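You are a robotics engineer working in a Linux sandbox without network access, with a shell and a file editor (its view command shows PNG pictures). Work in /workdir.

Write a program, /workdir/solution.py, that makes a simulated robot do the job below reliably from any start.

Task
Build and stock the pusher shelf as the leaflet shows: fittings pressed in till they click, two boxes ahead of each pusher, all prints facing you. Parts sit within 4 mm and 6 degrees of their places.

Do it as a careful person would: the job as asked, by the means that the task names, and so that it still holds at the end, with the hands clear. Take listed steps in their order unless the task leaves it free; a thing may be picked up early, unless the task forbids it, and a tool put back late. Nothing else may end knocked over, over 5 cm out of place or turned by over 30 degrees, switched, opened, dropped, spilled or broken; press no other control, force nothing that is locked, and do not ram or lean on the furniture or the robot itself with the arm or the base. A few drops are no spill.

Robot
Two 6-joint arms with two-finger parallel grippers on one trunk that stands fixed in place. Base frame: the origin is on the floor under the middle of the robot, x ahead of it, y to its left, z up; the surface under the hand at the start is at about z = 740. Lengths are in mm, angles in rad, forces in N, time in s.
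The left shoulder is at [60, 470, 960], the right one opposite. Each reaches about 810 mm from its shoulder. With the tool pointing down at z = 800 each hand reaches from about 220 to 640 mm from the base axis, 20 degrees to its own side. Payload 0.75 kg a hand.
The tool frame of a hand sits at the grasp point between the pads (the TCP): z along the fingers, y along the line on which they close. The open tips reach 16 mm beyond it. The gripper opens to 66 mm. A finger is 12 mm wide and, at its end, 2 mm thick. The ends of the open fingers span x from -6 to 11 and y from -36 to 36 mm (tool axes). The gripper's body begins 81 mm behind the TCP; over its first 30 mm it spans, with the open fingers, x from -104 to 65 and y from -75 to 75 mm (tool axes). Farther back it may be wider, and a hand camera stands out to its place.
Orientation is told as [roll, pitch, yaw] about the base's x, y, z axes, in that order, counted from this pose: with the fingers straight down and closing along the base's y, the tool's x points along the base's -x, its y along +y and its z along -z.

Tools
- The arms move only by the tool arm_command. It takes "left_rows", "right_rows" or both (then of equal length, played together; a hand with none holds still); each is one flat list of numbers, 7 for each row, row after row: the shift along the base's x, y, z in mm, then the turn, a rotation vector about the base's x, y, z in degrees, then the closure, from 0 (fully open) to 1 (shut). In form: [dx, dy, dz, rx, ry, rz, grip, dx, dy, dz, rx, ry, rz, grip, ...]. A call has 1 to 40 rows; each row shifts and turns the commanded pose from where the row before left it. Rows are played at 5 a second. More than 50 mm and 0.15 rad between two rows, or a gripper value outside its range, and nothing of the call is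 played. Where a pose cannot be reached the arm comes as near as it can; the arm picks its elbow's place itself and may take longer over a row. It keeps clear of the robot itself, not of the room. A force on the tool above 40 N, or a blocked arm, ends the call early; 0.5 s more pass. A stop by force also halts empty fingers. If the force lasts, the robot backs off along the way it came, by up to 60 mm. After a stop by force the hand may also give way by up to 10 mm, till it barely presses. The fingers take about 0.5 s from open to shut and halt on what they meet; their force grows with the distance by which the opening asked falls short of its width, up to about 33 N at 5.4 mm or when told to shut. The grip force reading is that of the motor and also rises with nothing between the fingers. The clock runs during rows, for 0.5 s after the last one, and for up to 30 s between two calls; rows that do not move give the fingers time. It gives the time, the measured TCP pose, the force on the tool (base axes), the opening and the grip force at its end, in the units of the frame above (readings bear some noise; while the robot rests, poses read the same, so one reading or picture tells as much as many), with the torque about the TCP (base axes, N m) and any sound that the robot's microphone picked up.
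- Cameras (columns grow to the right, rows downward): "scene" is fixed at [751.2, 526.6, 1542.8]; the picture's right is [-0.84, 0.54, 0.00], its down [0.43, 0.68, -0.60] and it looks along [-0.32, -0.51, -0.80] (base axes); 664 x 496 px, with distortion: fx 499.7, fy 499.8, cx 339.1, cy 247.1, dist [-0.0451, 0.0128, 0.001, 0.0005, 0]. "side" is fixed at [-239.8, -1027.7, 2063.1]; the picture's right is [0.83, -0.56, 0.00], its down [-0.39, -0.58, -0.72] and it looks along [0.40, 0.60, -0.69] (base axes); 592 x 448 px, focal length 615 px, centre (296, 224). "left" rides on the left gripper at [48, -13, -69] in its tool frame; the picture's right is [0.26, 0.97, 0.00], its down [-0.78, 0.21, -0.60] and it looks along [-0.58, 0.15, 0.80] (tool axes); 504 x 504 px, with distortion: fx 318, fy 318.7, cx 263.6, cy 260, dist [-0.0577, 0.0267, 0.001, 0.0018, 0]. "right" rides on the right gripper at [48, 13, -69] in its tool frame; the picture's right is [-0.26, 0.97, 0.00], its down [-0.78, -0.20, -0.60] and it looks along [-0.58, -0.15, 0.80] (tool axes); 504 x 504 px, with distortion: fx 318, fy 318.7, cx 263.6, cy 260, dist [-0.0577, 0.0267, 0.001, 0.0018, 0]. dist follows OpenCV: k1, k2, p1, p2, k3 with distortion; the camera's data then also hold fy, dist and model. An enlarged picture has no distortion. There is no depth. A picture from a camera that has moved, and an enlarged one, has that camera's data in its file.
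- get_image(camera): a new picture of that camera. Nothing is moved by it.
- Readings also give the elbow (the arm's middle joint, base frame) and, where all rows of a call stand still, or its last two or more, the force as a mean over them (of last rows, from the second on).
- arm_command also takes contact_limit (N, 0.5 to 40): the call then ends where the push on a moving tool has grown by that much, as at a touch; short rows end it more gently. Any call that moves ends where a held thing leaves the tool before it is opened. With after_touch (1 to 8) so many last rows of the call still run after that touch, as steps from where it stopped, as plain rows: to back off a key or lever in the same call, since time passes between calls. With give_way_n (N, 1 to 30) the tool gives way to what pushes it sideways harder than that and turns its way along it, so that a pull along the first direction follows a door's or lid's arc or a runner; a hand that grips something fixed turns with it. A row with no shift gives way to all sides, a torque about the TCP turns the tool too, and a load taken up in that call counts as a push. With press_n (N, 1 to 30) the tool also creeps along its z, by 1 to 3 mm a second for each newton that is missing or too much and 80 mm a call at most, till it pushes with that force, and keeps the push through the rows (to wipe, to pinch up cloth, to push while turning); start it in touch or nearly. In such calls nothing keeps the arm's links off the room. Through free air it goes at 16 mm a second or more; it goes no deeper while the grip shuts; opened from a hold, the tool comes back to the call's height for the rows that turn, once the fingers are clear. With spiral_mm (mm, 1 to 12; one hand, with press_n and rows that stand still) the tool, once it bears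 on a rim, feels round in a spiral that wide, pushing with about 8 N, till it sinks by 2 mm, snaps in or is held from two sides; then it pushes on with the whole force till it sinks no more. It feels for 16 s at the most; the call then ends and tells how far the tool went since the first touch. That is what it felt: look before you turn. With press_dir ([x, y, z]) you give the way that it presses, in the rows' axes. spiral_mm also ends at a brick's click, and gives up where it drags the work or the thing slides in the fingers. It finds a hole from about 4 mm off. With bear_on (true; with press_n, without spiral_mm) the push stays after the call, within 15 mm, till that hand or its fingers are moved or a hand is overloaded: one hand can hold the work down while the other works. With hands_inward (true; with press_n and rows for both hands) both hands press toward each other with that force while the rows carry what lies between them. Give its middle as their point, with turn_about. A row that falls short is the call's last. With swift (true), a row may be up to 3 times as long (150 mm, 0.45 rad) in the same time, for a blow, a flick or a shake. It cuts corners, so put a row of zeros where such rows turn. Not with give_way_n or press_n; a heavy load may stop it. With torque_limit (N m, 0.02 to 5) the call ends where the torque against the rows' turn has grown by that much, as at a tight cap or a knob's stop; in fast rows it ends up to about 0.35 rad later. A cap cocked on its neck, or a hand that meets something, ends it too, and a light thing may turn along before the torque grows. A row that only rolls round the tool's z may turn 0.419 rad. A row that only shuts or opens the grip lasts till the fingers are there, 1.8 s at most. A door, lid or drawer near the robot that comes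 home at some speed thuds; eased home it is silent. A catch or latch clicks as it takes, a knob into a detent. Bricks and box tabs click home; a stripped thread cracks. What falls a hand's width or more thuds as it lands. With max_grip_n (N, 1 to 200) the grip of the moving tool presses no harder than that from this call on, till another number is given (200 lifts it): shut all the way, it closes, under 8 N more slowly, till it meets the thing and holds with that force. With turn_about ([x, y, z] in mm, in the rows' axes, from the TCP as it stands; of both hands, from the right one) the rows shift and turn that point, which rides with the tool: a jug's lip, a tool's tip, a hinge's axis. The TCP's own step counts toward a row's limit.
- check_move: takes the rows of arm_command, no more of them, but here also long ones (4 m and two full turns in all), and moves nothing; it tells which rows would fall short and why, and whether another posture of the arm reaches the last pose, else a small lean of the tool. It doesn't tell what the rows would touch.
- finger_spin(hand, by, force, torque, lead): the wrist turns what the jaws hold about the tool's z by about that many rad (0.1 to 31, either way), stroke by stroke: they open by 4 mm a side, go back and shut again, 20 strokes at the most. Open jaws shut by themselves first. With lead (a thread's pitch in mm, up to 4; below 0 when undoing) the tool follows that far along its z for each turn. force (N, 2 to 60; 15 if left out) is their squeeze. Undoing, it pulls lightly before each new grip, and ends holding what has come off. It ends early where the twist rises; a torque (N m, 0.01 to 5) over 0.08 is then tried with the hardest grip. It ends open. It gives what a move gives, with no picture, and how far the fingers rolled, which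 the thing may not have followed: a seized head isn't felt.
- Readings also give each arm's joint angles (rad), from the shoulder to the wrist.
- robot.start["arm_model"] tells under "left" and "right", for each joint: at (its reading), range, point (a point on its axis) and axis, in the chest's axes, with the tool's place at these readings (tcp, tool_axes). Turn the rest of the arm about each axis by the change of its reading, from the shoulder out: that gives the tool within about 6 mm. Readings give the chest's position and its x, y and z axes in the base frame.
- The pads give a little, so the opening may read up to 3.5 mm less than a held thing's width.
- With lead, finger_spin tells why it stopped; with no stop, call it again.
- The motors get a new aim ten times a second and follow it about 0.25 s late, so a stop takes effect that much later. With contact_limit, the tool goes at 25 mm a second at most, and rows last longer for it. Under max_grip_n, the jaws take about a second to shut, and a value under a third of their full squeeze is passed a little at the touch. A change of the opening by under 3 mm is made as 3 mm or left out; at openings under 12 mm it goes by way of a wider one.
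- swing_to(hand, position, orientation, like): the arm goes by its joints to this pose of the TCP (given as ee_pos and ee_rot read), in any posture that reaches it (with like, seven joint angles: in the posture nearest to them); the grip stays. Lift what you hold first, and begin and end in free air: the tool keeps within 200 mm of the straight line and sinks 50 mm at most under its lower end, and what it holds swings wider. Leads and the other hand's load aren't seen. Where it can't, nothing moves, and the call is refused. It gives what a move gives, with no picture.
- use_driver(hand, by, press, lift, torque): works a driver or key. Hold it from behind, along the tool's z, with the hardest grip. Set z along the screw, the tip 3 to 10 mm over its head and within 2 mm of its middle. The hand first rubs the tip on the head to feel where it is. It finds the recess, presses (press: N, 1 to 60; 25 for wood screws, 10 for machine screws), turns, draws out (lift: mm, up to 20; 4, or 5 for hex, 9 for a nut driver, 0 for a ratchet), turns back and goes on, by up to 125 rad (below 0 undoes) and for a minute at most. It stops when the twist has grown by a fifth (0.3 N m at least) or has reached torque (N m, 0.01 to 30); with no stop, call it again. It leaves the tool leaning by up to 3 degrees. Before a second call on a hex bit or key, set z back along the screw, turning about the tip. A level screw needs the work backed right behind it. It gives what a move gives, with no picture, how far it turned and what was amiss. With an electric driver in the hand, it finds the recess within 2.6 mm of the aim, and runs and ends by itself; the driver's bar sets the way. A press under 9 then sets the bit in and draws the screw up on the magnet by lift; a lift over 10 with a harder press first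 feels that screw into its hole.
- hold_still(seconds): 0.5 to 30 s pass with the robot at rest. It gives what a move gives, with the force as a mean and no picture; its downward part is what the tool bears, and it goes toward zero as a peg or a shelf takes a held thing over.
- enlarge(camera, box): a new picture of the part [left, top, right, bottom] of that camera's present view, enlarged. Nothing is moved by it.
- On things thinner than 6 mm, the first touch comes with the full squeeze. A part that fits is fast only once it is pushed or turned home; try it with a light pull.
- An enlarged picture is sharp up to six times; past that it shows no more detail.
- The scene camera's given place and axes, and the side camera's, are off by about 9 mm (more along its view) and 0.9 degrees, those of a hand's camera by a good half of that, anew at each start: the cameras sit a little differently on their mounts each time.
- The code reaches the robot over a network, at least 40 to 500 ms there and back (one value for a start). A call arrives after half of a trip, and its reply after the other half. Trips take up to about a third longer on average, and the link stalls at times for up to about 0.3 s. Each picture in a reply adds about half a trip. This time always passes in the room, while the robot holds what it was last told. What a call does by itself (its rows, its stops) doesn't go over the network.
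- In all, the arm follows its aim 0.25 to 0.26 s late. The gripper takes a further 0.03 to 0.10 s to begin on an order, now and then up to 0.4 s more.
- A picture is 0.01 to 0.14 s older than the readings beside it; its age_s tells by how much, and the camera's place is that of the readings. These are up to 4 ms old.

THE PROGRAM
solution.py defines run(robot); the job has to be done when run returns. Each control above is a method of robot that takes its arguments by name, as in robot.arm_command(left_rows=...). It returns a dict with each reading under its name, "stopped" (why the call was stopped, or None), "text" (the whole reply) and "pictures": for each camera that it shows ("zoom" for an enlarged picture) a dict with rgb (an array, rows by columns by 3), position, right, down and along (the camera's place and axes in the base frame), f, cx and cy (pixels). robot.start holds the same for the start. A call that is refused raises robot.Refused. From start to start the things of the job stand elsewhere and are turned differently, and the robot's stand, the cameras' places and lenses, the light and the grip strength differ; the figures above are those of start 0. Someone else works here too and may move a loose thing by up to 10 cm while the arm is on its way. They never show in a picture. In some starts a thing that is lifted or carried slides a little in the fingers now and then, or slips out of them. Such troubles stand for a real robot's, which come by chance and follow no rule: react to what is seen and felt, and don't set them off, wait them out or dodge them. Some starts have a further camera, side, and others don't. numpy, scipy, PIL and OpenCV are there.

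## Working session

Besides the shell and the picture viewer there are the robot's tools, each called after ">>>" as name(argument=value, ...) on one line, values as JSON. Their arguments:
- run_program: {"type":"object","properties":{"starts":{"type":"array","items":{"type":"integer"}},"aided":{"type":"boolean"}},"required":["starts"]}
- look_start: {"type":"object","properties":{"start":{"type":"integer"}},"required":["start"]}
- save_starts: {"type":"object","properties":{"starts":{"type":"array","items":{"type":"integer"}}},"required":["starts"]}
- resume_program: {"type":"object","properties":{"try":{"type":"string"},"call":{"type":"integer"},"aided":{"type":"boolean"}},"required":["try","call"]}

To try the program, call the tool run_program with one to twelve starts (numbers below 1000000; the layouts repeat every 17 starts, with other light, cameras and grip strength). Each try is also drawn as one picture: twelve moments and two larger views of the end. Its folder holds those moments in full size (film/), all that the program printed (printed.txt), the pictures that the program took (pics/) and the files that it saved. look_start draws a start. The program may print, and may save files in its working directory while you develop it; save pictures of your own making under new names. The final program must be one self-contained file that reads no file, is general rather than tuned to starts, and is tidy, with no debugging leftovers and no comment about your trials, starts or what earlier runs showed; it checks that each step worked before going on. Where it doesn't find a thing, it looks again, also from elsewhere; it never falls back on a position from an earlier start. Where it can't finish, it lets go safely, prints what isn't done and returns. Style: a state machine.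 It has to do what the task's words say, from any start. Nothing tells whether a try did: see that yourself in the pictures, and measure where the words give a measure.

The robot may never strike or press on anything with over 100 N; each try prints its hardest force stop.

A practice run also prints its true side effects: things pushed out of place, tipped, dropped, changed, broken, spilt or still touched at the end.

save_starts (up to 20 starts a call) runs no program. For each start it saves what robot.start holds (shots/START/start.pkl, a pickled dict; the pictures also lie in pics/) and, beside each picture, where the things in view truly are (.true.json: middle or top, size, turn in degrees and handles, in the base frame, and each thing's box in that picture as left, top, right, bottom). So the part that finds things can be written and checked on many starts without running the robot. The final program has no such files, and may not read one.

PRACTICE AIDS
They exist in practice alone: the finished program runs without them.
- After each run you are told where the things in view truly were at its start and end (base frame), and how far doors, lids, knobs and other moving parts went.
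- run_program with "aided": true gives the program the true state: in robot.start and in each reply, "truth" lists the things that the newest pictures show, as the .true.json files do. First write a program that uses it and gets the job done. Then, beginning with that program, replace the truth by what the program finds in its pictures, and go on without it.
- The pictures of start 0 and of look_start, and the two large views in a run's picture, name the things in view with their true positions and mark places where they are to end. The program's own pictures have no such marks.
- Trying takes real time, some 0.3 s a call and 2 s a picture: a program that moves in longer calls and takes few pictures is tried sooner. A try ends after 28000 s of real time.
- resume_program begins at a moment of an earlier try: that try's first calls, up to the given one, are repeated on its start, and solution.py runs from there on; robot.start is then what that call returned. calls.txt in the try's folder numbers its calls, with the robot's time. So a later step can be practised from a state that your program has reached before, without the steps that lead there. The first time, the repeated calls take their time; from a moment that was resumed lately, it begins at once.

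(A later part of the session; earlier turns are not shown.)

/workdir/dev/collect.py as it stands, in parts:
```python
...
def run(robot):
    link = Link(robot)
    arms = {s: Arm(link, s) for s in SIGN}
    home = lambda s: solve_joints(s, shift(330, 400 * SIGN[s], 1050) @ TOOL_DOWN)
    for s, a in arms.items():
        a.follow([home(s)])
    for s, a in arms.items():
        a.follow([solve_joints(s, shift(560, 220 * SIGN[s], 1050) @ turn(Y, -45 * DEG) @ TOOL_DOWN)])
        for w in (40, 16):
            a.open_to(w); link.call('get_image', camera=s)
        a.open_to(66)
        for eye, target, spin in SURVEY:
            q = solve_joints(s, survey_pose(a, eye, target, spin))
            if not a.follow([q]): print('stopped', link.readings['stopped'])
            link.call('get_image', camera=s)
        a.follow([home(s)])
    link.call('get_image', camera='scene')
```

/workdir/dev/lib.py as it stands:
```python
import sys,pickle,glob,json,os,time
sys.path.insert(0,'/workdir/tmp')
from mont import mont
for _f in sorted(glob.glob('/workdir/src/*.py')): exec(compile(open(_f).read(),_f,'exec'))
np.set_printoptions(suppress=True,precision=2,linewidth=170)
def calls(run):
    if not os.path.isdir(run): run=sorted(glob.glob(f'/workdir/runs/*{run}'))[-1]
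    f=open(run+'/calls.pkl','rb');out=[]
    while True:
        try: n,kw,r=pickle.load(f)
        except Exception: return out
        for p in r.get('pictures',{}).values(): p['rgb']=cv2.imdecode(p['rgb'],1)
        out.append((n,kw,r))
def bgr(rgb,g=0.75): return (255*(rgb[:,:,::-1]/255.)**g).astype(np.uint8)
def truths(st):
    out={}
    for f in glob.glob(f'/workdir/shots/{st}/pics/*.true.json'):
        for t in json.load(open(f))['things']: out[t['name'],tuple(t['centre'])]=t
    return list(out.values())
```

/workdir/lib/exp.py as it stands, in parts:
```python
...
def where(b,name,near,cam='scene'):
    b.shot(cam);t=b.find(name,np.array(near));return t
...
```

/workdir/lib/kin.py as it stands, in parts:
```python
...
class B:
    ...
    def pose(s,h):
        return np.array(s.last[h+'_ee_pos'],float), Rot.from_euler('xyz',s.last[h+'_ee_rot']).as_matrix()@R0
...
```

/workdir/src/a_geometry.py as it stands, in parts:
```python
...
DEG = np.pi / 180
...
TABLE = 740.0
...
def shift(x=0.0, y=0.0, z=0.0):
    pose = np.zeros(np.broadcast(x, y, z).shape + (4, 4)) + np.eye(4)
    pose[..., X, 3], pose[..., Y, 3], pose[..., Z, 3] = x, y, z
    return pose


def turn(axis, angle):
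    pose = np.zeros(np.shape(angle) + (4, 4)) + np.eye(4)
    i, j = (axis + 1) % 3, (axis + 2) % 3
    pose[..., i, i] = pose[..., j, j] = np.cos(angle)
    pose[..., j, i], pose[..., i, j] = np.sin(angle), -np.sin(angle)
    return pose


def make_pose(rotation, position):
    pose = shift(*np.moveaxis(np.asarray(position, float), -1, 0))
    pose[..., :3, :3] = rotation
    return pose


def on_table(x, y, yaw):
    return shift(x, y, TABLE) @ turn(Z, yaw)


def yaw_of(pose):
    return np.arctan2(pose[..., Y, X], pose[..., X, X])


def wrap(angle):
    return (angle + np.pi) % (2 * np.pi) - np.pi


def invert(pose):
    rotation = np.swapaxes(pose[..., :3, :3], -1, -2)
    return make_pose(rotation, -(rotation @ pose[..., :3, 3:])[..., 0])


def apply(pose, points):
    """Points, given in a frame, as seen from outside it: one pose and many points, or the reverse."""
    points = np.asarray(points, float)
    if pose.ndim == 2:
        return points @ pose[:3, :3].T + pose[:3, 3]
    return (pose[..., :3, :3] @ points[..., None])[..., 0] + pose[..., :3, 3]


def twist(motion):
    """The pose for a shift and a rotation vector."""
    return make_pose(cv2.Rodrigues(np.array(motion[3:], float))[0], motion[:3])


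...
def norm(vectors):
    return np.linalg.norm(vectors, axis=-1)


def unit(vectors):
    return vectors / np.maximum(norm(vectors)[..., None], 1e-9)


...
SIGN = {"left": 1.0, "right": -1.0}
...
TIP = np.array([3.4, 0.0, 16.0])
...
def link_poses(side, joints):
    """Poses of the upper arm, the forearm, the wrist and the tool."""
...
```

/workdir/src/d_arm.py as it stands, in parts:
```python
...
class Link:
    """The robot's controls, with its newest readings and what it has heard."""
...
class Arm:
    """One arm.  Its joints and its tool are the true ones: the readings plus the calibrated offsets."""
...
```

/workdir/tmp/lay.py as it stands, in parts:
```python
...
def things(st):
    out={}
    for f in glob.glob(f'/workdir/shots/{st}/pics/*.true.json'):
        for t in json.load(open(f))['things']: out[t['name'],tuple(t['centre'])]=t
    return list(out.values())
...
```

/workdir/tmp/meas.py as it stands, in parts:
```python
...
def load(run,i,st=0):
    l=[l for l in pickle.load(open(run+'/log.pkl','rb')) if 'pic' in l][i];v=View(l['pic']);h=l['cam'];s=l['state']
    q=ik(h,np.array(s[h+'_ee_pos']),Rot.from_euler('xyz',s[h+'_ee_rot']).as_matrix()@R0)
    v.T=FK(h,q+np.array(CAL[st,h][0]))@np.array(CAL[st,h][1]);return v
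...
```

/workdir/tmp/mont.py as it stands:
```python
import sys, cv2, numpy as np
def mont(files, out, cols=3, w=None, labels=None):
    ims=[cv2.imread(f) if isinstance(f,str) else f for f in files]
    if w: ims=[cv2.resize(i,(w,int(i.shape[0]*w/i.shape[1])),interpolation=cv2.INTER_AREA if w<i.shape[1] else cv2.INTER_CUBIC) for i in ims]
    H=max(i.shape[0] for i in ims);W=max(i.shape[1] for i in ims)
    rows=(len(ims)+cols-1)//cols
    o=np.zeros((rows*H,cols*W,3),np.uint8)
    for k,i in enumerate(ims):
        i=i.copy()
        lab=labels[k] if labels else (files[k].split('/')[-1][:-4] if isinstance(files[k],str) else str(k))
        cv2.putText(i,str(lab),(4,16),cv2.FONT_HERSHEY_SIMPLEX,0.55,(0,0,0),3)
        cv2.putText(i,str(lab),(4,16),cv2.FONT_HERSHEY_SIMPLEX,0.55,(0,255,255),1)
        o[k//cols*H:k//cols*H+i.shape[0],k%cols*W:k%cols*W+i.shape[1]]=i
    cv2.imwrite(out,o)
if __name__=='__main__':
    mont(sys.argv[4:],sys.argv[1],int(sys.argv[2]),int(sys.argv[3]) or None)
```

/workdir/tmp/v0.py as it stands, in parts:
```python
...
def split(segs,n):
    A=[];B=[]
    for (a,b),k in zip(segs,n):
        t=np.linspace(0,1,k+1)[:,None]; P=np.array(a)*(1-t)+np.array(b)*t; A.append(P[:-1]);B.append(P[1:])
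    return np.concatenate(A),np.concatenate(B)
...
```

View /workdir/tmp/b.png

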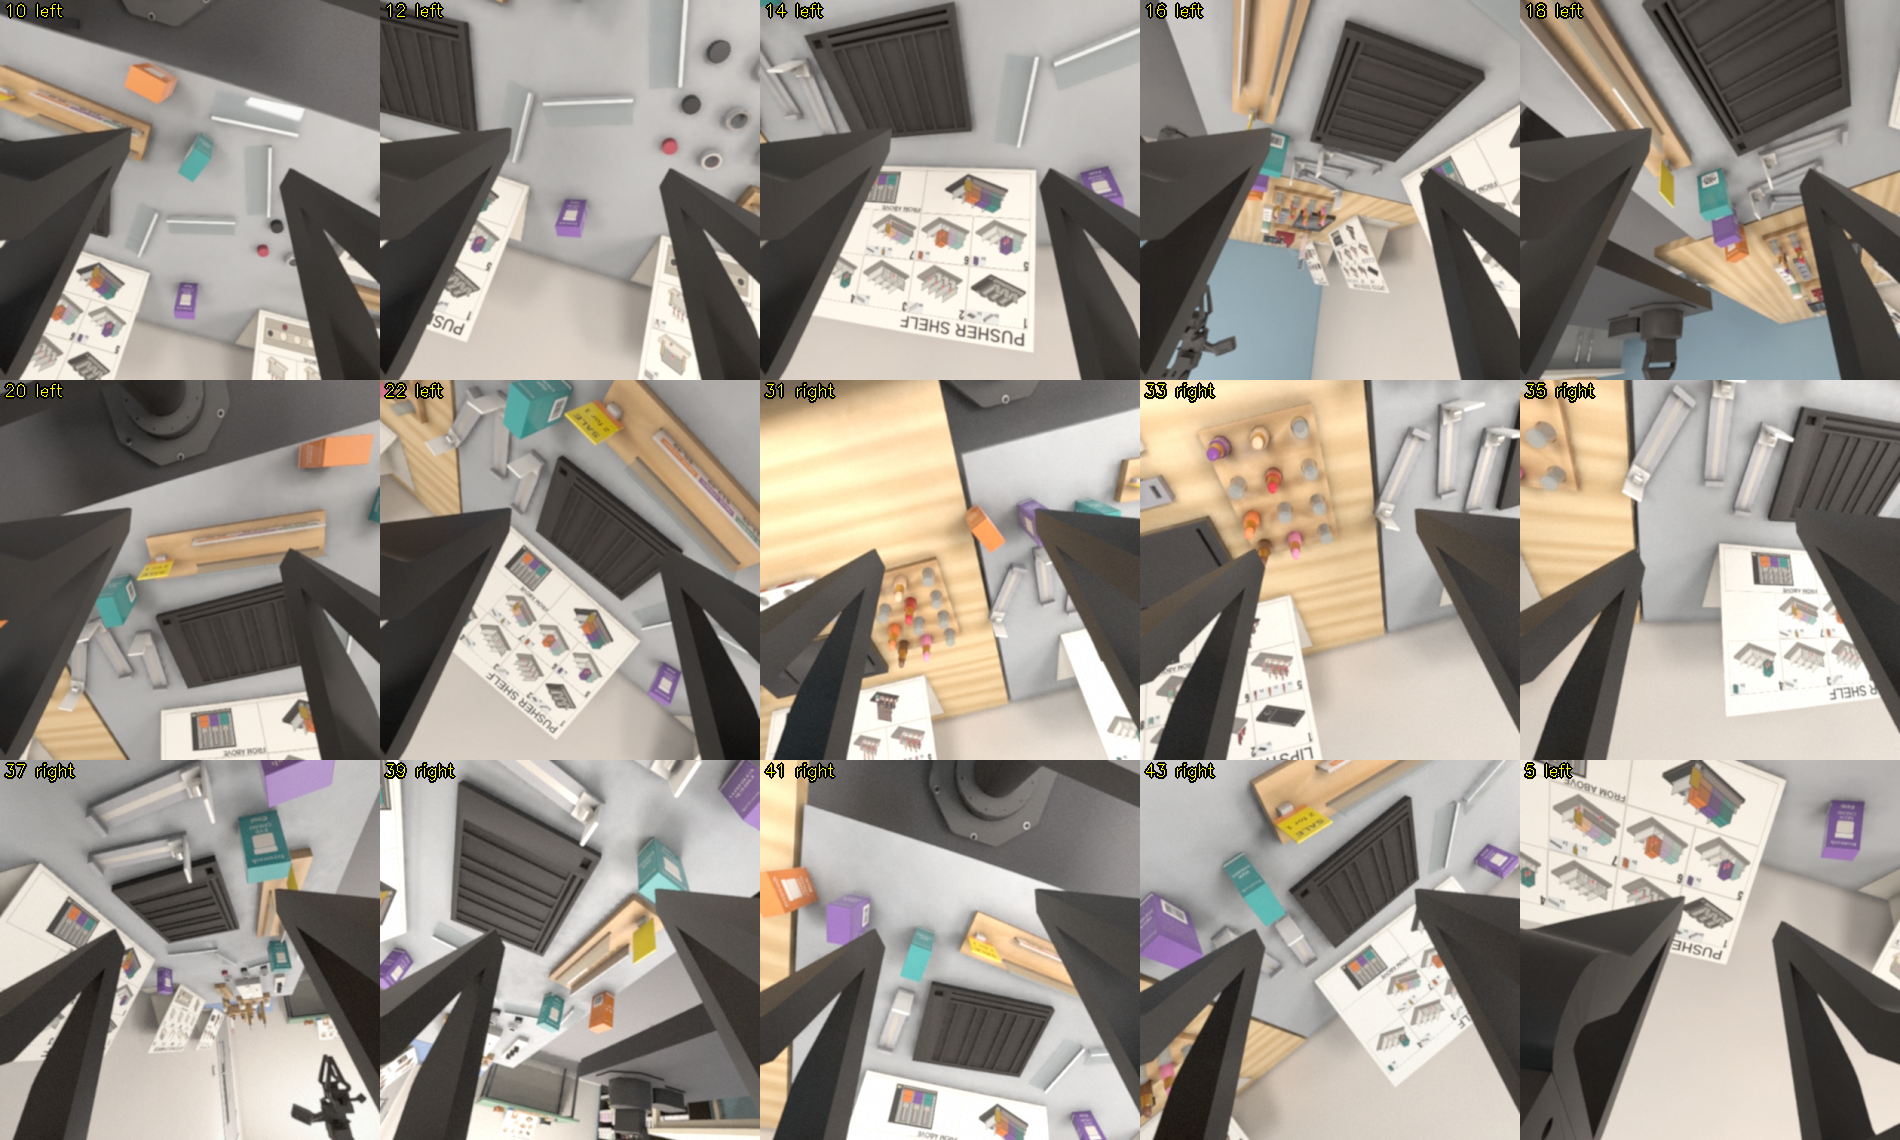

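View /workdir/tmp/a.png

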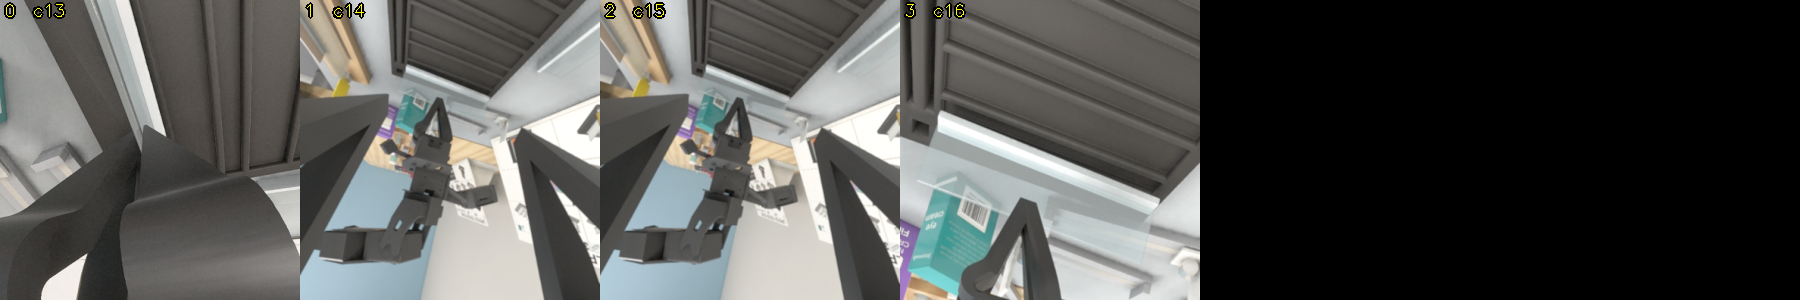

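```bash
cd /workdir
cat > src/b_shapes.py <<'EOF'


# ------------------------------------------------------------------------------------------------ blocks

class Blocks:
    """Rectangular blocks: the poses of their middles, their half sizes and their looks."""

    def __init__(self, poses, halves, looks):
        self.poses, self.halves, self.looks = poses, halves, looks

    def __add__(self, other):
        return Blocks(np.concatenate([self.poses, other.poses], -3), np.concatenate([self.halves, other.halves]),
                      np.concatenate([self.looks, other.looks]))

    def __getitem__(self, chosen):
        return Blocks(self.poses[..., chosen, :, :], self.halves[chosen], self.looks[chosen])

    def at(self, pose):
        return Blocks(pose[..., None, :, :] @ self.poses, self.halves, self.looks)

    def corners(self):
        signs = np.array(list(itertools.product((-1, 1), repeat=3)))
        return apply(self.poses[:, None], signs * self.halves[:, None])

    def gap(self, others, limit):
        """For each pose in the stack, the least distance to the other blocks (at most the limit)."""
        stack = self.poses.shape[:-3]
        mine = self.poses.reshape((-1,) + self.poses.shape[-3:])
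        theirs = np.broadcast_to(others.poses, stack + others.poses.shape[-3:]).reshape((len(mine), -1, 4, 4))
        reach, span = (abs(poses[..., :3, :3]) @ halves[..., None] for poses, halves in
                       ((mine, self.halves), (theirs, others.halves)))
        near = True
        for axis in (X, Y, Z):
            near = near & (abs(mine[:, :, None, axis, 3] - theirs[:, None, :, axis, 3])
                           < reach[:, :, None, axis, 0] + span[:, None, :, axis, 0] + limit)
        case, i, j = np.nonzero(near)
        relative = invert(mine[case, i]) @ theirs[case, j]
        axes = np.swapaxes(relative[:, :3, :3], 1, 2)
        crossed = np.cross(np.eye(3)[:, None], axes[:, None]).reshape(-1, 9, 3)
        tests = np.concatenate([np.broadcast_to(np.eye(3), axes.shape), axes, unit(crossed)], 1)
        apart = (abs(tests @ relative[:, :3, 3:]) - abs(tests) @ self.halves[i, :, None]
                 - abs(tests @ relative[:, :3, :3]) @ others.halves[j, :, None])[..., 0]
        gaps = np.full(len(mine), float(limit))
        np.minimum.at(gaps, case, np.where(norm(tests) > 0.5, apart, -np.inf).max(1))
        return gaps.reshape(stack)

    def trace(self, eye, rays):
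        """For each ray from the eye, the distance to the first opaque block and the colour seen."""
        rotations = self.poses[:, :3, :3]
        origins = ((eye - self.poses[:, :3, 3])[:, None] @ rotations)
        slopes = 1 / (rays @ rotations + 1e-12)
        middle, half = -origins * slopes, self.halves[:, None] * abs(slopes)
        entries = middle - half
        depths = entries.max(-1)
        depths[(depths > (middle + half).min(-1)) | (depths < 0)] = 1e5
        opacity = self.looks[:, 3:]
        block, ray = np.where(opacity == 1, depths, 2e5).argmin(0), np.arange(len(rays))
        face = entries[block, ray].argmax(-1)
        normals = -rotations[block, :, face] * np.sign(slopes[block, ray, face])[:, None]
        colours = self.looks[block, :3] * (0.8 + normals @ [0.02, 0.01, 0.2])[:, None]
        for clear in np.flatnonzero(opacity < 1):
            colours += (depths[clear] < depths[block, ray])[:, None] * opacity[clear] * (self.looks[clear, :3] - colours)
        return depths[block, ray], colours


def blocks(look, *extents):
    """Blocks of one look (red, green and blue beside the table's grey, and opacity) from x, y and z ranges."""
    ranges = np.array(extents, float).reshape(-1, 3, 2)
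    return Blocks(make_pose(np.eye(3), ranges.mean(-1)), np.diff(ranges)[..., 0] / 2, np.tile(look, (len(ranges), 1)))


def join(parts):
    return sum(parts, blocks(BLACK)[:0])


BLACK, GREY, WHITE = (0.27, 0.26, 0.25, 1), (0.95, 0.92, 0.9, 1), (1.25, 1.23, 1.2, 1)
CLEAR, WOOD, YELLOW = (0.6, 0.78, 0.8, 0.3), (1.25, 0.98, 0.66, 1), (1.3, 1.1, 0.2, 1)
BOX_LOOKS = {"teal": (0.3, 0.8, 0.78, 1), "purple": (0.68, 0.42, 0.9, 1), "orange": (1.35, 0.72, 0.35, 1)}
TABLE_TOP = blocks((1, 1, 1, 1), (0, 2000, -2000, 2000, TABLE - 100, TABLE))


# ------------------------------------------------------------------------------------------------- robot

FINGER_STEPS = (0, 4, 9, 16, 25, 36, 48)
HAND = blocks(BLACK, (-24, 34, -75, 75, -112, -79), (42, 74, -40, 40, -100, -55), (-108, -20, -32, 32, -150, -95),
              (-36, 50, -48, 48, -215, -100))
LIMBS = (blocks(BLACK, (-35, 80, -35, 35, 0, 335)), blocks(BLACK, (-32, 32, -40, 40, -35, 320)))


def fingers(opening):
    """Both fingers in the tool frame, as steps that enclose their taper."""
    steps = [(-1.4 - 0.36 * end, 8.2 + 0.3 * end, 0.07 * start, min(2 + 0.47 * end, 24), TIP[Z] - end, TIP[Z] - start)
             for start, end in zip(FINGER_STEPS, FINGER_STEPS[1:])] + [(-23, 30, 4, 26, -80, -32)]
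    half = max(opening, 0) / 2
    return blocks(BLACK, *[(x0, x1, *sorted((side * (y0 + half), side * (y1 + half))), z0, z1)
                           for side in (1, -1) for x0, x1, y0, y1, z0, z1 in steps])


def arm_blocks(side, joints, opening):
    upper, fore, _, tool = link_poses(side, joints)
    return (fingers(opening) + HAND).at(tool) + LIMBS[0].at(upper) + LIMBS[1].at(fore)


# ------------------------------------------------------------------------------------------------ things

TRACK_X, DIVIDER_X = (-70.2, -14.1, 42.0), (-98.2, -42.1, 14.0, 70.0)
DECK_TOP, POCKET_FLOOR, POCKET_Y = 16.0, 11.0, 8.1


def deck_blocks():
    edges = sorted([x + side * 15.65 for x in TRACK_X for side in (-1, 1)]
                   + [x + side * 7.55 for x in DIVIDER_X for side in (-1, 1)] + [-114, 114])
    ribs = [(left, right, -62.8, 79, 11, 16) for left, right in zip(edges[::2], edges[1::2])]
    return blocks(BLACK, *ribs, (-114, 114, -88.5, 88.5, 0, 5), (-114, 114, -66.9, 88.5, 5, 11),
                  (-114, 114, 79, 88.5, 11, 16), (-114, 114, -66.9, -62.8, 11, 16),
                  (-105, 77, -78.8, -71.5, 5, 16), (-114, 114, -88.5, -82.6, 5, 16), (-114, -105, -82.6, -66.9, 5, 16),
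                  (77, 90.5, -82.6, -66.9, 5, 16), (105.5, 114, -82.6, -66.9, 5, 16),
                  (90.5, 105.5, -82.6, -79.8, 5, 16), (90.5, 105.5, -69.2, -66.9, 5, 16))


class Shape:
    """What a kind of thing looks like, what room it takes and how it can lie on the table."""

    def __init__(self, parts, hue, tips=(), hull=None):
        self.parts, self.hue, self.hull = parts, hue, hull or parts
        self.rests = [self.grounded(tip) for tip in (np.eye(4), *tips)]
        axes, signs = np.eye(3), np.array(list(itertools.product((-1, 1), repeat=2)))
        across = np.array([a * axes[(k + 1) % 3] + b * axes[(k + 2) % 3] for k in range(3) for a, b in signs])
        along = np.repeat(axes, 4, 0)
        self.ends = [apply(parts.poses[:, None], (across + side * along) * parts.halves[:, None]).reshape(-1, 3)
                     for side in (-1, 1)]

    def grounded(self, tip):
        """The shape tipped, with its middle over the origin and its lowest point on the table."""
        corners = self.hull.at(tip).corners().reshape(-1, 3)
        middle = (corners.min(0) + corners.max(0)) / 2 * (not np.allclose(tip, np.eye(4)))
        return shift(-middle[X], -middle[Y], -corners[:, Z].min()) @ tip

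    def pieces(self, length):
        """The edges of the blocks, cut into pieces of about this length."""
        start, end = self.ends
        counts = np.round(norm(end - start) / length + 0.1).astype(int)
        edge = np.repeat(np.arange(len(counts)), counts)
        index = np.arange(len(edge)) - (np.cumsum(counts) - counts)[edge]
        step = (end - start)[edge] / counts[edge, None]
        return start[edge] + index[:, None] * step, start[edge] + (index[:, None] + 1) * step


def tipped(axis, *angles):
    return [turn(axis, angle * DEG) for angle in angles]


SHAPES = {
    "deck": Shape(deck_blocks(), "dark", hull=blocks(BLACK, (-114, 114, -88.5, 88.5, 0, DECK_TOP))),
    "stand": Shape(blocks(WOOD, (-100, 160, -35, 35, 0, 15)), "wood"),
    "track": Shape(blocks(GREY, (-15, 15, -70, 70, 0, 9), (-15, 15, 62, 70, 9, 21))
                   + blocks(WHITE, (-13, 13, -67, -63.5, 9, 61.5), (-13, 13, -63.5, -43.5, 9, 13.5),
                            (-6, 6, -59, -47, 13.5, 26.5), (-4, 4, -43.5, 62, 9, 9.4)), "pale", tipped(Y, 90, -90)),
    "divider": Shape(blocks(WHITE, (-7, 7, -70, 70, 0, 5)) + blocks(CLEAR, (-1.2, 1.2, -70, 70, 5, 44)), "pale",
                     tipped(Y, 98.4)),
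    "fence": Shape(blocks(CLEAR, (-90, 90, -2, 2, 0, 55)), "pale", tipped(X, 90)),
    "strip": Shape(blocks(WHITE, (-90, 90, -1.5, 1.5, 0, 36)), "pale", tipped(X, 90, -90)),
    "flag": Shape(blocks(GREY, (-7, 7, -5, 5, 0, 26)) + blocks(YELLOW, (-19.5, 19.5, -1, 1, 26, 86)), "yellow",
                  tipped(X, 93.5, -93.5)),
    **{hue: Shape(blocks(look, (-24, 24, -14, 14, 0, 82)), hue, tipped(X, 90, -90) + tipped(Y, 90, -90))
       for hue, look in BOX_LOOKS.items()},
}


class Thing:
    """A thing on the table, in a hand or in its place on the deck."""

    def __init__(self, kind, pose):
        self.kind, self.shape, self.pose = kind, SHAPES[kind], pose

    @property
    def parts(self):
        return self.shape.parts.at(self.pose)

    @property
    def hull(self):
        return self.shape.hull.at(self.pose)

    def outline(self, view, scene):
        """The pieces of its edges that the view shows, and the step in colour to expect across each."""
        eye = view.pose[:3, 3]
        distance = norm(self.hull.corners().mean((0, 1)) - eye)
        start, end = self.shape.pieces(np.clip(12 * distance / view.focal[0], 3, 14))
        first, last = apply(self.pose, start) - eye, apply(self.pose, end) - eye
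        middle = (first + last) / 2
        shown = view.shows(first + eye) & view.shows(last + eye) & (norm(np.cross(unit(first), unit(last))) * view.focal[0] > 2)
        if not shown.any():
            return start[shown], end[shown], start[shown]
        aside, middle = 0.35 * unit(np.cross(last, first))[shown], middle[shown]
        offsets = scene.poses[:, :3, 3] - eye
        in_the_way = norm(np.cross(offsets[:, None], unit(middle))).min(1) < norm(scene.halves) + 1
        depths, colours = scene[in_the_way].trace(eye, unit(np.concatenate([middle - aside, middle + aside])))
        depths, colours = depths.reshape(2, -1), colours.reshape(2, -1, 3)
        step = (colours[1] - colours[0]) / colours.mean((0, 2))[:, None]
        seen = (depths.min(0) > norm(middle) - 2.5) & ((norm(step) > 0.005) | (abs(depths[1] - depths[0]) > 3))
        return start[shown][seen], end[shown][seen], step[seen]
EOF
cat > src/c_vision.py <<'EOF'


# ------------------------------------------------------------------------------------------------ vision

class View:
    """A picture of a hand camera, with the camera's pose and the pixels that the fingers leave free."""

    def __init__(self, picture, arm):
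        self.side, self.joints = arm.side, arm.joints - arm.offsets
        self.pose = arm.tool @ arm.mount
        self.image = picture["rgb"].astype(np.float32)
        self.focal = np.array([picture["f"], picture.get("fy", picture["f"])])
        self.centre = np.array([picture["cx"], picture["cy"]])
        self.distortion = picture.get("dist")
        hidden = np.zeros(self.image.shape[:2], np.uint8)
        for corners in fingers(arm.width).at(invert(arm.mount)).corners():
            pixels = corners[:, :2] / np.maximum(corners[:, 2:], 6) * self.focal + self.centre
            cv2.fillConvexPoly(hidden, cv2.convexHull(pixels.astype(np.int32)), 1)
        self.free = 1 - cv2.dilate(hidden, np.ones((5, 5), np.uint8))
        self.others = join([])

    def pixels(self, points):
        """Where points of the camera's frame appear."""
        flat = points[..., :2] / np.maximum(points[..., 2:], 1.0)
        if self.distortion is not None:
            k1, k2, p1, p2 = self.distortion[:4]
            x, y = flat[..., :1], flat[..., 1:]
            r = np.minimum(x * x + y * y, 2.0)
            flat = flat * (1 + k1 * r + k2 * r * r) + np.concatenate(
                [2 * p1 * x * y + p2 * (r + 2 * x * x), p1 * (r + 2 * y * y) + 2 * p2 * x * y], -1)
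        return flat * self.focal + self.centre

    def project(self, points):
        return self.pixels(apply(invert(self.pose), points)).astype(np.float32)

    def shows(self, points):
        pixels = np.round(self.project(points)).astype(int)
        inside = np.clip(pixels, 3, np.array(self.free.shape[::-1]) - 4)
        ahead = (points - self.pose[:3, 3]) @ self.pose[:3, Z] > 20
        return ahead & (inside == pixels).all(-1) & (self.free[inside[..., 1], inside[..., 0]] > 0)

    def colours(self, points):
        """The colours at a grid of points."""
        return cv2.remap(self.image, self.project(points), None, cv2.INTER_LINEAR, borderMode=cv2.BORDER_REPLICATE)

    def edges_near(self, start, end, step, reach):
        """For each piece of an outline: its normal, and the offsets and strengths of the best edges along it."""
        normal = unit((end - start)[:, ::-1] * [1, -1])
        offsets = np.arange(-int(reach) - 4, int(reach) + 5)
        along = start[:, None] + np.linspace(0.05, 0.95, 7)[:, None] * (end - start)[:, None]
        grid = (along[:, :, None] + offsets[:, None] * normal[:, None, None]).astype(np.float32)
        profile, free = (cv2.remap(image, grid.reshape(len(start), -1, 2), None, cv2.INTER_LINEAR)
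                         .reshape(len(start), 7, len(offsets), -1) for image in (self.image, self.free))
        profile = profile.mean(1)
        slope = gaussian_filter1d(profile, 1.0, axis=1, order=1) / (profile.mean(2, keepdims=True) + 20)
        signed = np.maximum((slope * unit(step)[:, None]).sum(-1), 0)
        strength = np.where(norm(step)[:, None] > 0.4, signed, norm(slope)) / np.sqrt(3)
        before, here, after = strength[:, 3:-5], strength[:, 4:-4], strength[:, 5:-3]
        clear = free.min(1)[..., 0] > 0
        peaks = np.where((here > before) & (here >= after) & clear[:, 2:-6] & clear[:, 6:-2], here, 0)
        best = np.arange(len(start))[:, None], np.argsort(-peaks, 1)[:, :4]
        between_pixels = 0.5 * (before - after) / np.minimum(before - 2 * here + after, -1e-9)
        return normal, offsets[4:-4][best[1]] + between_pixels[best].clip(-0.5, 0.5), peaks[best]


Match = namedtuple("Match", "values information support extent")


def fit(views, things, place, spread, reaches, around=(), faint=0.015):
    """Fits the outlines of things to the edges in the views.

    place(values) sets the poses of things and views; spread tells how far from zero each value may be.
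    The match gives, for each view and thing, the share of the outline that lies on edges, and its extent.
    """
    spread = np.array(spread, float)
    values = np.zeros(len(spread))
    for reach in reaches:
        place(values * spread)
        scene = join([thing.parts for thing in (*things, *around)]) + TABLE_TOP
        pairs = [(i, j, *thing.outline(view, scene + view.others)) for i, view in enumerate(views)
                 for j, thing in enumerate(things)]
        pairs = [pair for pair in pairs if len(pair[2])]
        support, extent = np.zeros((2, len(views), len(things)))
        if not pairs:
            return Match(values * spread, np.diag(spread ** -2), support, extent)

        def seen_at(trial):
            place(trial * spread)
            cameras = [invert(view.pose) for view in views]
            return [apply(cameras[i] @ things[j].pose, np.array([start, end])) for i, j, start, end, _ in pairs]

        nudged = [seen_at(values + 1e-3 * nudge) for nudge in np.eye(len(values))]
        found = []
        for k, ((i, j, _, _, step), ends) in enumerate(zip(pairs, seen_at(values))):
            pixels = views[i].pixels(ends)
            normal, offsets, strengths = views[i].edges_near(*pixels, step, reach)
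            moved = views[i].pixels(np.array([trial[k] for trial in nudged])) - pixels
            blur = np.hypot(0.6, 0.3 * views[i].focal[0] / ends[0, :, Z])
            found.append(((moved.mean(1) * normal).sum(-1).T / 1e-3, offsets, strengths, blur,
                          np.minimum(0.25 + norm(step), 1), np.full(len(step), i * len(things) + j)))
        slopes, offsets, strengths, blur, weights, owner = map(np.concatenate, zip(*found))
        belief = strengths ** 2 / (strengths ** 2 + faint ** 2)
        change = np.zeros(len(values))
        for width in np.geomspace(reach / 2, reach / 7, 6):
            errors, sigma = offsets - (slopes @ change)[:, None], np.maximum(width, blur)[:, None]
            shares = belief * np.exp(-0.5 * (errors / sigma) ** 2)
            shares *= 0.5 * weights[:, None] / (shares.sum(1, keepdims=True) + 0.1) / sigma ** 2
            information = slopes.T @ (slopes * shares.sum(1, keepdims=True)) + np.eye(len(values))
            change += np.linalg.solve(information, slopes.T @ (shares * errors).sum(1) - values - change)
        values += change
    place(values * spread)
    errors = offsets - (slopes @ change)[:, None]
    on_edge = (belief * np.exp(-0.5 * (errors / (1.5 * blur[:, None])) ** 2)).max(1)
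    np.add.at(support.ravel(), owner, weights * on_edge)
    np.add.at(extent.ravel(), owner, weights)
    return Match(values * spread, information / np.outer(spread, spread), support, extent)


def share(match):
    """How much of the outlines lies on edges; a short outline counts for less."""
    return match.support.sum() / (match.extent.sum() + 3)
EOF
cat >> dev/lib.py <<'EOF'
class FakeRobot:
    def __init__(s,start): s.start=start
def replay(run):
    """yields (index, name, kw, reply, link, arms) with the link's readings kept up to date"""
    C=calls(run);link=Link(FakeRobot(C[0][2]));arms={s:Arm(link,s) for s in SIGN}
    for i,(n,kw,r) in enumerate(C):
        link.readings.update(r);yield i,n,kw,r,link,arms
KIND={'deck':'deck','track':'track','divider':'divider','fence':'fence','strip':'strip','eye':'teal','neck':'purple','hand':'orange'}
def true_thing(t):
    kind=[v for k,v in KIND.items() if k in t['name']][0];c=t['centre'];R=turn(Z,t['yaw']*DEG)
    if kind=='divider' and t['tilt']>45: P=shift(*c)@R@turn(Y,98.4*DEG)@shift(z=-22)
    elif kind=='track': P=shift(c[0],c[1],t['foot_top_z'][0])@R
    else: P=shift(*c)@R@shift(z=-t['size'][2]/2)
    return Thing(kind,P)
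def overlay(v,things,k=1,around=(),mask=False):
    im=cv2.resize(bgr(v.image),None,fx=k,fy=k,interpolation=cv2.INTER_CUBIC)
    if mask:
        m=cv2.resize(v.free,None,fx=k,fy=k,interpolation=cv2.INTER_NEAREST);cs,_=cv2.findContours(m,cv2.RETR_LIST,cv2.CHAIN_APPROX_SIMPLE);cv2.drawContours(im,cs,-1,(255,0,255),1)
    scene=join([t.parts for t in (*things,*around)])+TABLE_TOP+v.others
    for t in things:
        a,b,st=t.outline(v,scene)
        for a,b,s in zip(v.project(apply(t.pose,a)),v.project(apply(t.pose,b)),norm(st)):
            a,b=(a+.5)*k-.5,(b+.5)*k-.5
            cv2.line(im,tuple(((a*.8+b*.2)*16).astype(int)),tuple(((b*.8+a*.2)*16).astype(int)),(0,255,0) if s>.4 else (0,0,255),1,cv2.LINE_AA,4)
    return im
EOF
python3 - <<'EOF'
import json,glob
print([t for f in glob.glob('/workdir/shots/0/pics/*scene.true.json') for t in json.load(open(f))['things'] if 'track' in t['name'] or 'divid' in t['name']][:6])
EOF
```

```text
[{'name': 'lane divider', 'centre': [557.0, 194.0, 745.0], 'size': [14.0, 140.0, 44.0], 'yaw': 132.0, 'tilt': 98, 'foot_top_z': [735.0, 755.0], 'box': [300, 313, 347, 394]}, {'name': 'lane divider', 'centre': [629.0, 57.0, 745.0], 'size': [14.0, 140.0, 44.0], 'yaw': -3.0, 'tilt': 98, 'foot_top_z': [735.0, 755.0], 'box': [225, 278, 279, 350]}, {'name': 'lane divider', 'centre': [411.0, 274.0, 745.0], 'size': [14.0, 140.0, 44.0], 'yaw': 162.0, 'tilt': 98, 'foot_top_z': [735.0, 755.0], 'box': [394, 309, 446, 386]}, {'name': 'lane divider', 'centre': [533.0, 292.0, 762.0], 'size': [14.0, 140.0, 44.0], 'yaw': -86.0, 'tilt': 0, 'foot_top_z': [740.0, 784.0], 'box': [332, 355, 403, 419]}, {'name': 'pusher track', 'centre': [585.0, -178.0, 750.0], 'size': [30.0, 140.0, 21.0], 'yaw': 97.0, 'tilt': 0, 'foot_top_z': [740.0, 761.0], 'box': [185, 197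, 250, 244]}, {'name': 'pusher track', 'centre': [570.0, -254.0, 750.0], 'size': [30.0, 140.0, 21.0], 'yaw': -96.0, 'tilt': 0, 'foot_top_z': [740.0, 761.0], 'box': [175, 183, 242, 214]}]
```

```bash
cd /workdir
python3 - <<'EOF'
import re
s=open('src/b_shapes.py').read()
s=s.replace('''Shape(blocks(WOOD, (-100, 160, -35, 35, 0, 15)), "wood")''','''Shape(blocks(WOOD, (-130, 130, -35, 35, 0, 15)), "wood")''')
s=s.replace('''    "stand":''','''    "slab": Shape(blocks(BLACK, (-114, 114, -88.5, 88.5, 0, DECK_TOP)), "dark"),
    "stand":''')
open('src/b_shapes.py','w').write(s)
EOF
cat >> src/c_vision.py <<'EOF'


def hues(image):
    """For each name of a colour, where the picture has it."""
    brightness = image.max(-1)
    greys = (image.min(-1) > 0.8 * brightness) & (brightness > 70) & (brightness < 250)
    grey = np.median(image[greys], 0) if greys.sum() > 500 else np.full(3, 180.0)
    hue, saturation, value = cv2.split(cv2.cvtColor((image / grey).astype(np.float32), cv2.COLOR_RGB2HSV))
    lit, warm = value > 0.3, (hue > 5) & (hue < 50)
    return {"dark": (value < 0.5) & (saturation < 0.3), "pale": (value > 0.5) & (saturation < 0.22),
            "wood": lit & warm & (hue > 22) & (saturation > 0.2) & (saturation < 0.62),
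            "yellow": lit & (hue > 42) & (hue < 70) & (saturation > 0.5),
            "orange": lit & warm & (hue < 34) & (saturation > 0.52),
            "teal": lit & (hue > 155) & (hue < 205) & (saturation > 0.3),
            "purple": lit & (hue > 245) & (hue < 305) & (saturation > 0.28)}


class Chart:
    """Views laid flat over a part of the table, at any height, to search them for shapes."""

    CELL, STOREY = 2.5, 4.5
    Eye = namedtuple("Eye", "pose focal shows")

    def __init__(self, views, low, high):
        self.views, self.storeys = views, {}
        self.x, self.y = np.meshgrid(*(np.arange(a, b, self.CELL) for a, b in zip(low, high)))
        self.hues = [hues(view.image) for view in views]

    def storey(self, level):
        """Edges at that height, as twice their angle in a complex number, and where each view shows it."""
        if level not in self.storeys:
            points = np.dstack([self.x, self.y, np.full_like(self.x, TABLE + level * self.STOREY)])
            edges, looks = 0, []
            for view in self.views:
                rays = points - view.pose[:3, 3]
                weight = view.shows(points) * abs(rays[..., Z]) * 300.0 ** 2 / norm(rays) ** 3
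                flat = cv2.GaussianBlur(np.log(view.colours(points) + 20), (0, 0), 0.6)
                slope = cv2.Sobel(flat, -1, 1, 0, scale=1 / 8) + 1j * cv2.Sobel(flat, -1, 0, 1, scale=1 / 8)
                edges = edges + weight * (slope ** 2).sum(-1) / ((abs(slope) ** 2).sum(-1) + 0.04 ** 2)
                looks.append((view.project(points), weight))
            total = sum(weight for _, weight in looks) + 0.1
            self.storeys[level] = edges / total, [(pixels, weight / total) for pixels, weight in looks]
        return self.storeys[level]

    def tint(self, hue, height):
        _, looks = self.storey(round(height / self.STOREY))
        return sum(weight * cv2.remap(known[hue].astype(np.float32), pixels, None, cv2.INTER_LINEAR)
                   for known, (pixels, weight) in zip(self.hues, looks))

    def stencil(self, thing):
        """The level edges of a thing that show from above: their middles, directions and weights."""
        found = []
        for x, y in itertools.product((-140, 140), repeat=2):
            eye = self.Eye(shift(x, y, TABLE + 400), [900.0], lambda points: np.ones(len(points), bool))
            start, end, step = thing.outline(eye, thing.parts + TABLE_TOP)
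            start, end = apply(thing.pose, start), apply(thing.pose, end)
            level = abs(unit(end - start)[:, Z]) < 0.3
            found.append(((start + end)[level] / 2, np.where(abs(unit(end - start)[level, Y]) > 0.7, 1, -1),
                          np.minimum(0.25 + norm(step[level]), 1)))
        return map(np.concatenate, zip(*found))

    def search(self, kind, rest, count):
        """The likeliest poses of a kind of thing that lies in a given way."""
        thing = Thing(kind, shift(z=TABLE) @ rest)
        points, signs, weights = self.stencil(thing)
        levels = np.round((points[:, Z] - TABLE) / self.STOREY).astype(int)
        radius = int(norm(points[:, :2]).max() / self.CELL) + 2
        yaws = np.linspace(0, 2 * np.pi, 4 * min(radius, 26), endpoint=False)
        scores = np.zeros((len(yaws),) + self.x.shape, np.float32)
        for level in (level for level in set(levels) if weights[levels == level].sum() > 0.06 * weights.sum()):
            here = levels == level
            for score, yaw in zip(scores, yaws):
                cells = np.round(apply(turn(Z, yaw), points[here]) / self.CELL).astype(int) + radius
                kernel = np.zeros((2 * radius + 1,) * 2, np.float32)
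                np.add.at(kernel, (cells[:, Y], cells[:, X]), (signs * weights)[here] / weights.sum())
                aligned = (self.storey(level)[0] * np.exp(-2j * yaw)).real.astype(np.float32)
                score += cv2.filter2D(aligned, -1, kernel, borderType=cv2.BORDER_CONSTANT)
        tint = self.tint(thing.shape.hue, 0.8 * (points[:, Z].max() - TABLE) if kind in BOX_LOOKS else 9)
        best = scores.max(0) * np.clip(2 * cv2.blur(tint, (radius // 3,) * 2), 0, 1)
        rows, columns = np.nonzero((best == cv2.dilate(best, np.ones((7, 7)))) & (best > 0.08))
        return [on_table(self.x[cell], self.y[cell], yaws[scores[:, cell[0], cell[1]].argmax()]) @ rest
                for cell in sorted(zip(rows, columns), key=lambda cell: -best[cell])[:count]]


def settle(views, thing, around=(), reaches=(7, 4, 3)):
    """Slides a thing on the table until it fits the views."""
    start, pivot = thing.pose, shift(*thing.hull.corners().mean((0, 1)))

    def place(values):
        thing.pose = pivot @ shift(*values[:2]) @ turn(Z, values[2]) @ invert(pivot) @ start

    return fit(views, [thing], place, [6, 6, 0.12], reaches, around)


class FingerEdges:
    """The outline of the fingers near their tips, which shows where the hand's camera sits."""

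    parts, pose = join([]), np.eye(4)

    def __init__(self, widths):
        self.widths = widths

    def outline(self, view, scene):
        found = []
        for side in (1, -1):
            front, back, outer, front_root, back_root = (
                np.array([[8.2, 0, 17], [-1.4, -0.1, 17], [8.2, 2, 17], [14.1, 14.2, -12], [-14.6, 3.35, -20]])
                + [0, self.widths[view] / 2, 0]) * [1, side, 1]
            for start, end, marks in ((outer, front_root, np.linspace(0.05, 1, 6)), (back_root, back, np.linspace(0, 0.95, 6)),
                                      (back, front, np.linspace(0.15, 0.85, 4))):
                points = start + marks[:, None] * (end - start)
                found.append((points[:-1], points[1:], np.full((len(marks) - 1, 3), float(side))))
        return [np.concatenate(column) for column in zip(*found)]


def moved_mount(mount, values):
    return shift(*values[:3]) @ mount @ twist([0, 0, 0, *values[3:]])


def calibrate_mount(arm, widths):
    """Finds the camera's place on the hand from views of the fingers at several widths."""
    nominal = arm.mount

    def place(values):
        arm.mount = moved_mount(nominal, values)
        for view in widths:
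            view.pose, view.free[:] = arm.mount, 1

    return fit(list(widths), [FingerEdges(widths)], place, [4, 4, 4, 0.006, 0.006, 0.006], (50, 30, 20, 10, 6, 3, 3), faint=0.05)
EOF
cat > dev/t2.py <<'EOF'
exec(open('/workdir/dev/lib.py').read())
ims=[]
for st in range(9):
    W={s:{} for s in SIGN};V=[]
    for i,n,kw,r,link,arms in replay(f'039_start{st}'):
        if n!='get_image' or kw['camera'] not in SIGN: continue
        a=arms[kw['camera']];v=View(r['pictures'][a.side],a)
        if len(W[a.side])<2:
            W[a.side][v]=a.width
            if len(W[a.side])==2:
                M0=a.mount;m=calibrate_mount(a,W[a.side]);print(st,a.side,m.values*[1,1,1,57,57,57],round(share(m),2))
        else: V.append(v)
    D=[t for t in map(true_thing,truths(st)) if t.kind=='deck'][0]
    out=[]
    t0=time.time()
    for v in V:
        P=Chart([v],(330,-300),(800,320)).search('slab',np.eye(4),1)
        if P: out.append('%4d %4d %3d'%(*(P[0]-D.pose)[:2,3],wrap(2*(yaw_of(P[0])-yaw_of(D.pose)))/2/DEG))
        else: out.append('-')
    print(' | '.join(out),round(time.time()-t0,1))
    if st==5: mont([overlay(v,[D],mask=True) for v in V[2:7]+V[9:]],'/workdir/tmp/a.png',5,380)
EOF
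python3 dev/t2.py
```

```text
0 left [-4.23  2.49  3.1  -0.    0.06  0.02] 0.88
0 right [-0.4   5.29  6.1   0.13 -0.01  0.  ] 0.83
- |   -8   97 -86 |  -33   32 -90 |   -3   10   0 |    0    7   0 |  -10    5   0 |  -10    5   0 | - |  -20  -60  86 |  -23   22  86 |   -3  -20   0 |    2   -7  -3 |    0  -12  -3 |   -5    2  -3 4.4
1 left [ 4.69  2.19 -5.98 -0.03  0.08  0.05] 0.86
1 right [-1.12  5.12  0.04  0.03  0.06  0.09] 0.91
  12   47  88 |  -48   52  88 |   -3   24  -2 |  -15   39  -5 |    9   22  -2 |    2    2  -2 |   14   -3  -5 | - | - |  -28 -120 -88 |   -8  -38   1 |    7  -20  -2 |   -8  -18   1 |  -10  -18   1 4.3
2 left [-3.8   4.53  4.59  0.1   0.03 -0.22] 0.9
2 right [-6.15 -1.93  2.64 -0.04 -0.02 -0.33] 0.89
- | - |   11   18   0 |   -4   33   0 |   11    8   0 |    1   -4   0 |    3  -19   0 |  -66  -74  19 |  -91  -19   2 |   38   -4   2 |    1  -12   2 |    8    0   2 |   -1   13   2 |    8   13   2 4.3
3 left [-3.69  3.45  1.7  -0.    0.02  0.07] 0.89
3 right [3.54 8.5  1.36 0.08 0.11 0.1 ] 0.8
 -13   92  65 |  -43   27   0 |  -28   30   0 |  -28   17   0 |  -58   65 -86 |  -16   32   0 |  -16   37   0 | - | - |    4  -17  -3 |   -1  -22   0 |    1  -15   0 |  -11  -17   0 |  -13  -10   0 4.3
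4 left [ 1.18  7.4  -7.22  0.04  0.2   0.38] 0.88
4 right [-4.67 -6.6   5.57  0.08 -0.06  0.2 ] 0.91
- |  -21  103  13 |   -9   28   0 |  -26   35  -3 |   -6   23  -3 |   -4   -9  -3 |    6    0  -7 |  -26  -87   2 |  -71  -67 -83 |  -41  -14 -86 |  -26  -12   6 |    3  -27   3 |   11   -9   6 |   13   -7   6 4.3
5 left [-1.39 -3.63  0.62  0.02 -0.04 -0.  ] 0.85
5 right [-1.16  0.76  1.35  0.17  0.04  0.01] 0.86
  43   84  -1 |   11   31 -88 |  -16    1  -1 |   -6    1  -1 |   -9    4  -2 |  -24   -1  -2 |  -16   11  -2 | - |   16  -98  77 |   21  -36  88 |   -6    9  -2 |   -9   -8  -2 |  -19  -16   1 |  -21  -18  -2 4.2
6 left [ 2.03 -0.13 -1.28  0.15 -0.02 -0.02] 0.89
6 right [-2.59 -5.56 -3.38 -0.   -0.07 -0.2 ] 0.91
- |    2   -6  -1 |    5  -16  -1 |   20    1   1 |    5  -26  -1 |   -7  -34  -1 |   10  -24  -1 |  -20 -149 -88 |    0 -104  -2 |    2  -31  -5 |    0  -39  -5 |    0  -31  -5 |   -2  -49  -1 |  -17  -34  -1 4.3
7 left [ 1.31 -2.    3.74  0.02 -0.04 -0.03] 0.87
7 right [-0.14  0.05  0.74  0.07  0.02  0.34] 0.83
 -80   35  -4 |   24   47  -4 |   -3   30   0 |  -23   40  -4 |  -10   52  89 |    2   15   0 |    2    0  -4 | - | - |   -8  -40   0 |  -23  -55   0 |    0  -35   0 |   -3  -22   2 |   -8  -17   2 4.3
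8 left [-1.7   1.16  0.67  0.09  0.02 -0.08] 0.89
8 right [ 5.83 -0.64 -0.6   0.14  0.03  0.28] 0.87
  64   83 -86 |  -11  -22 -86 |    4   -7   3 |    6   -2   3 |   -1   -4   3 |  -13    8   3 |  -18    0   3 | - | - |   16  -12  -3 |   14  -34  -7 |   11  -14  -3 |    4  -27  -3 |  -11  -12  -3 4.3
```

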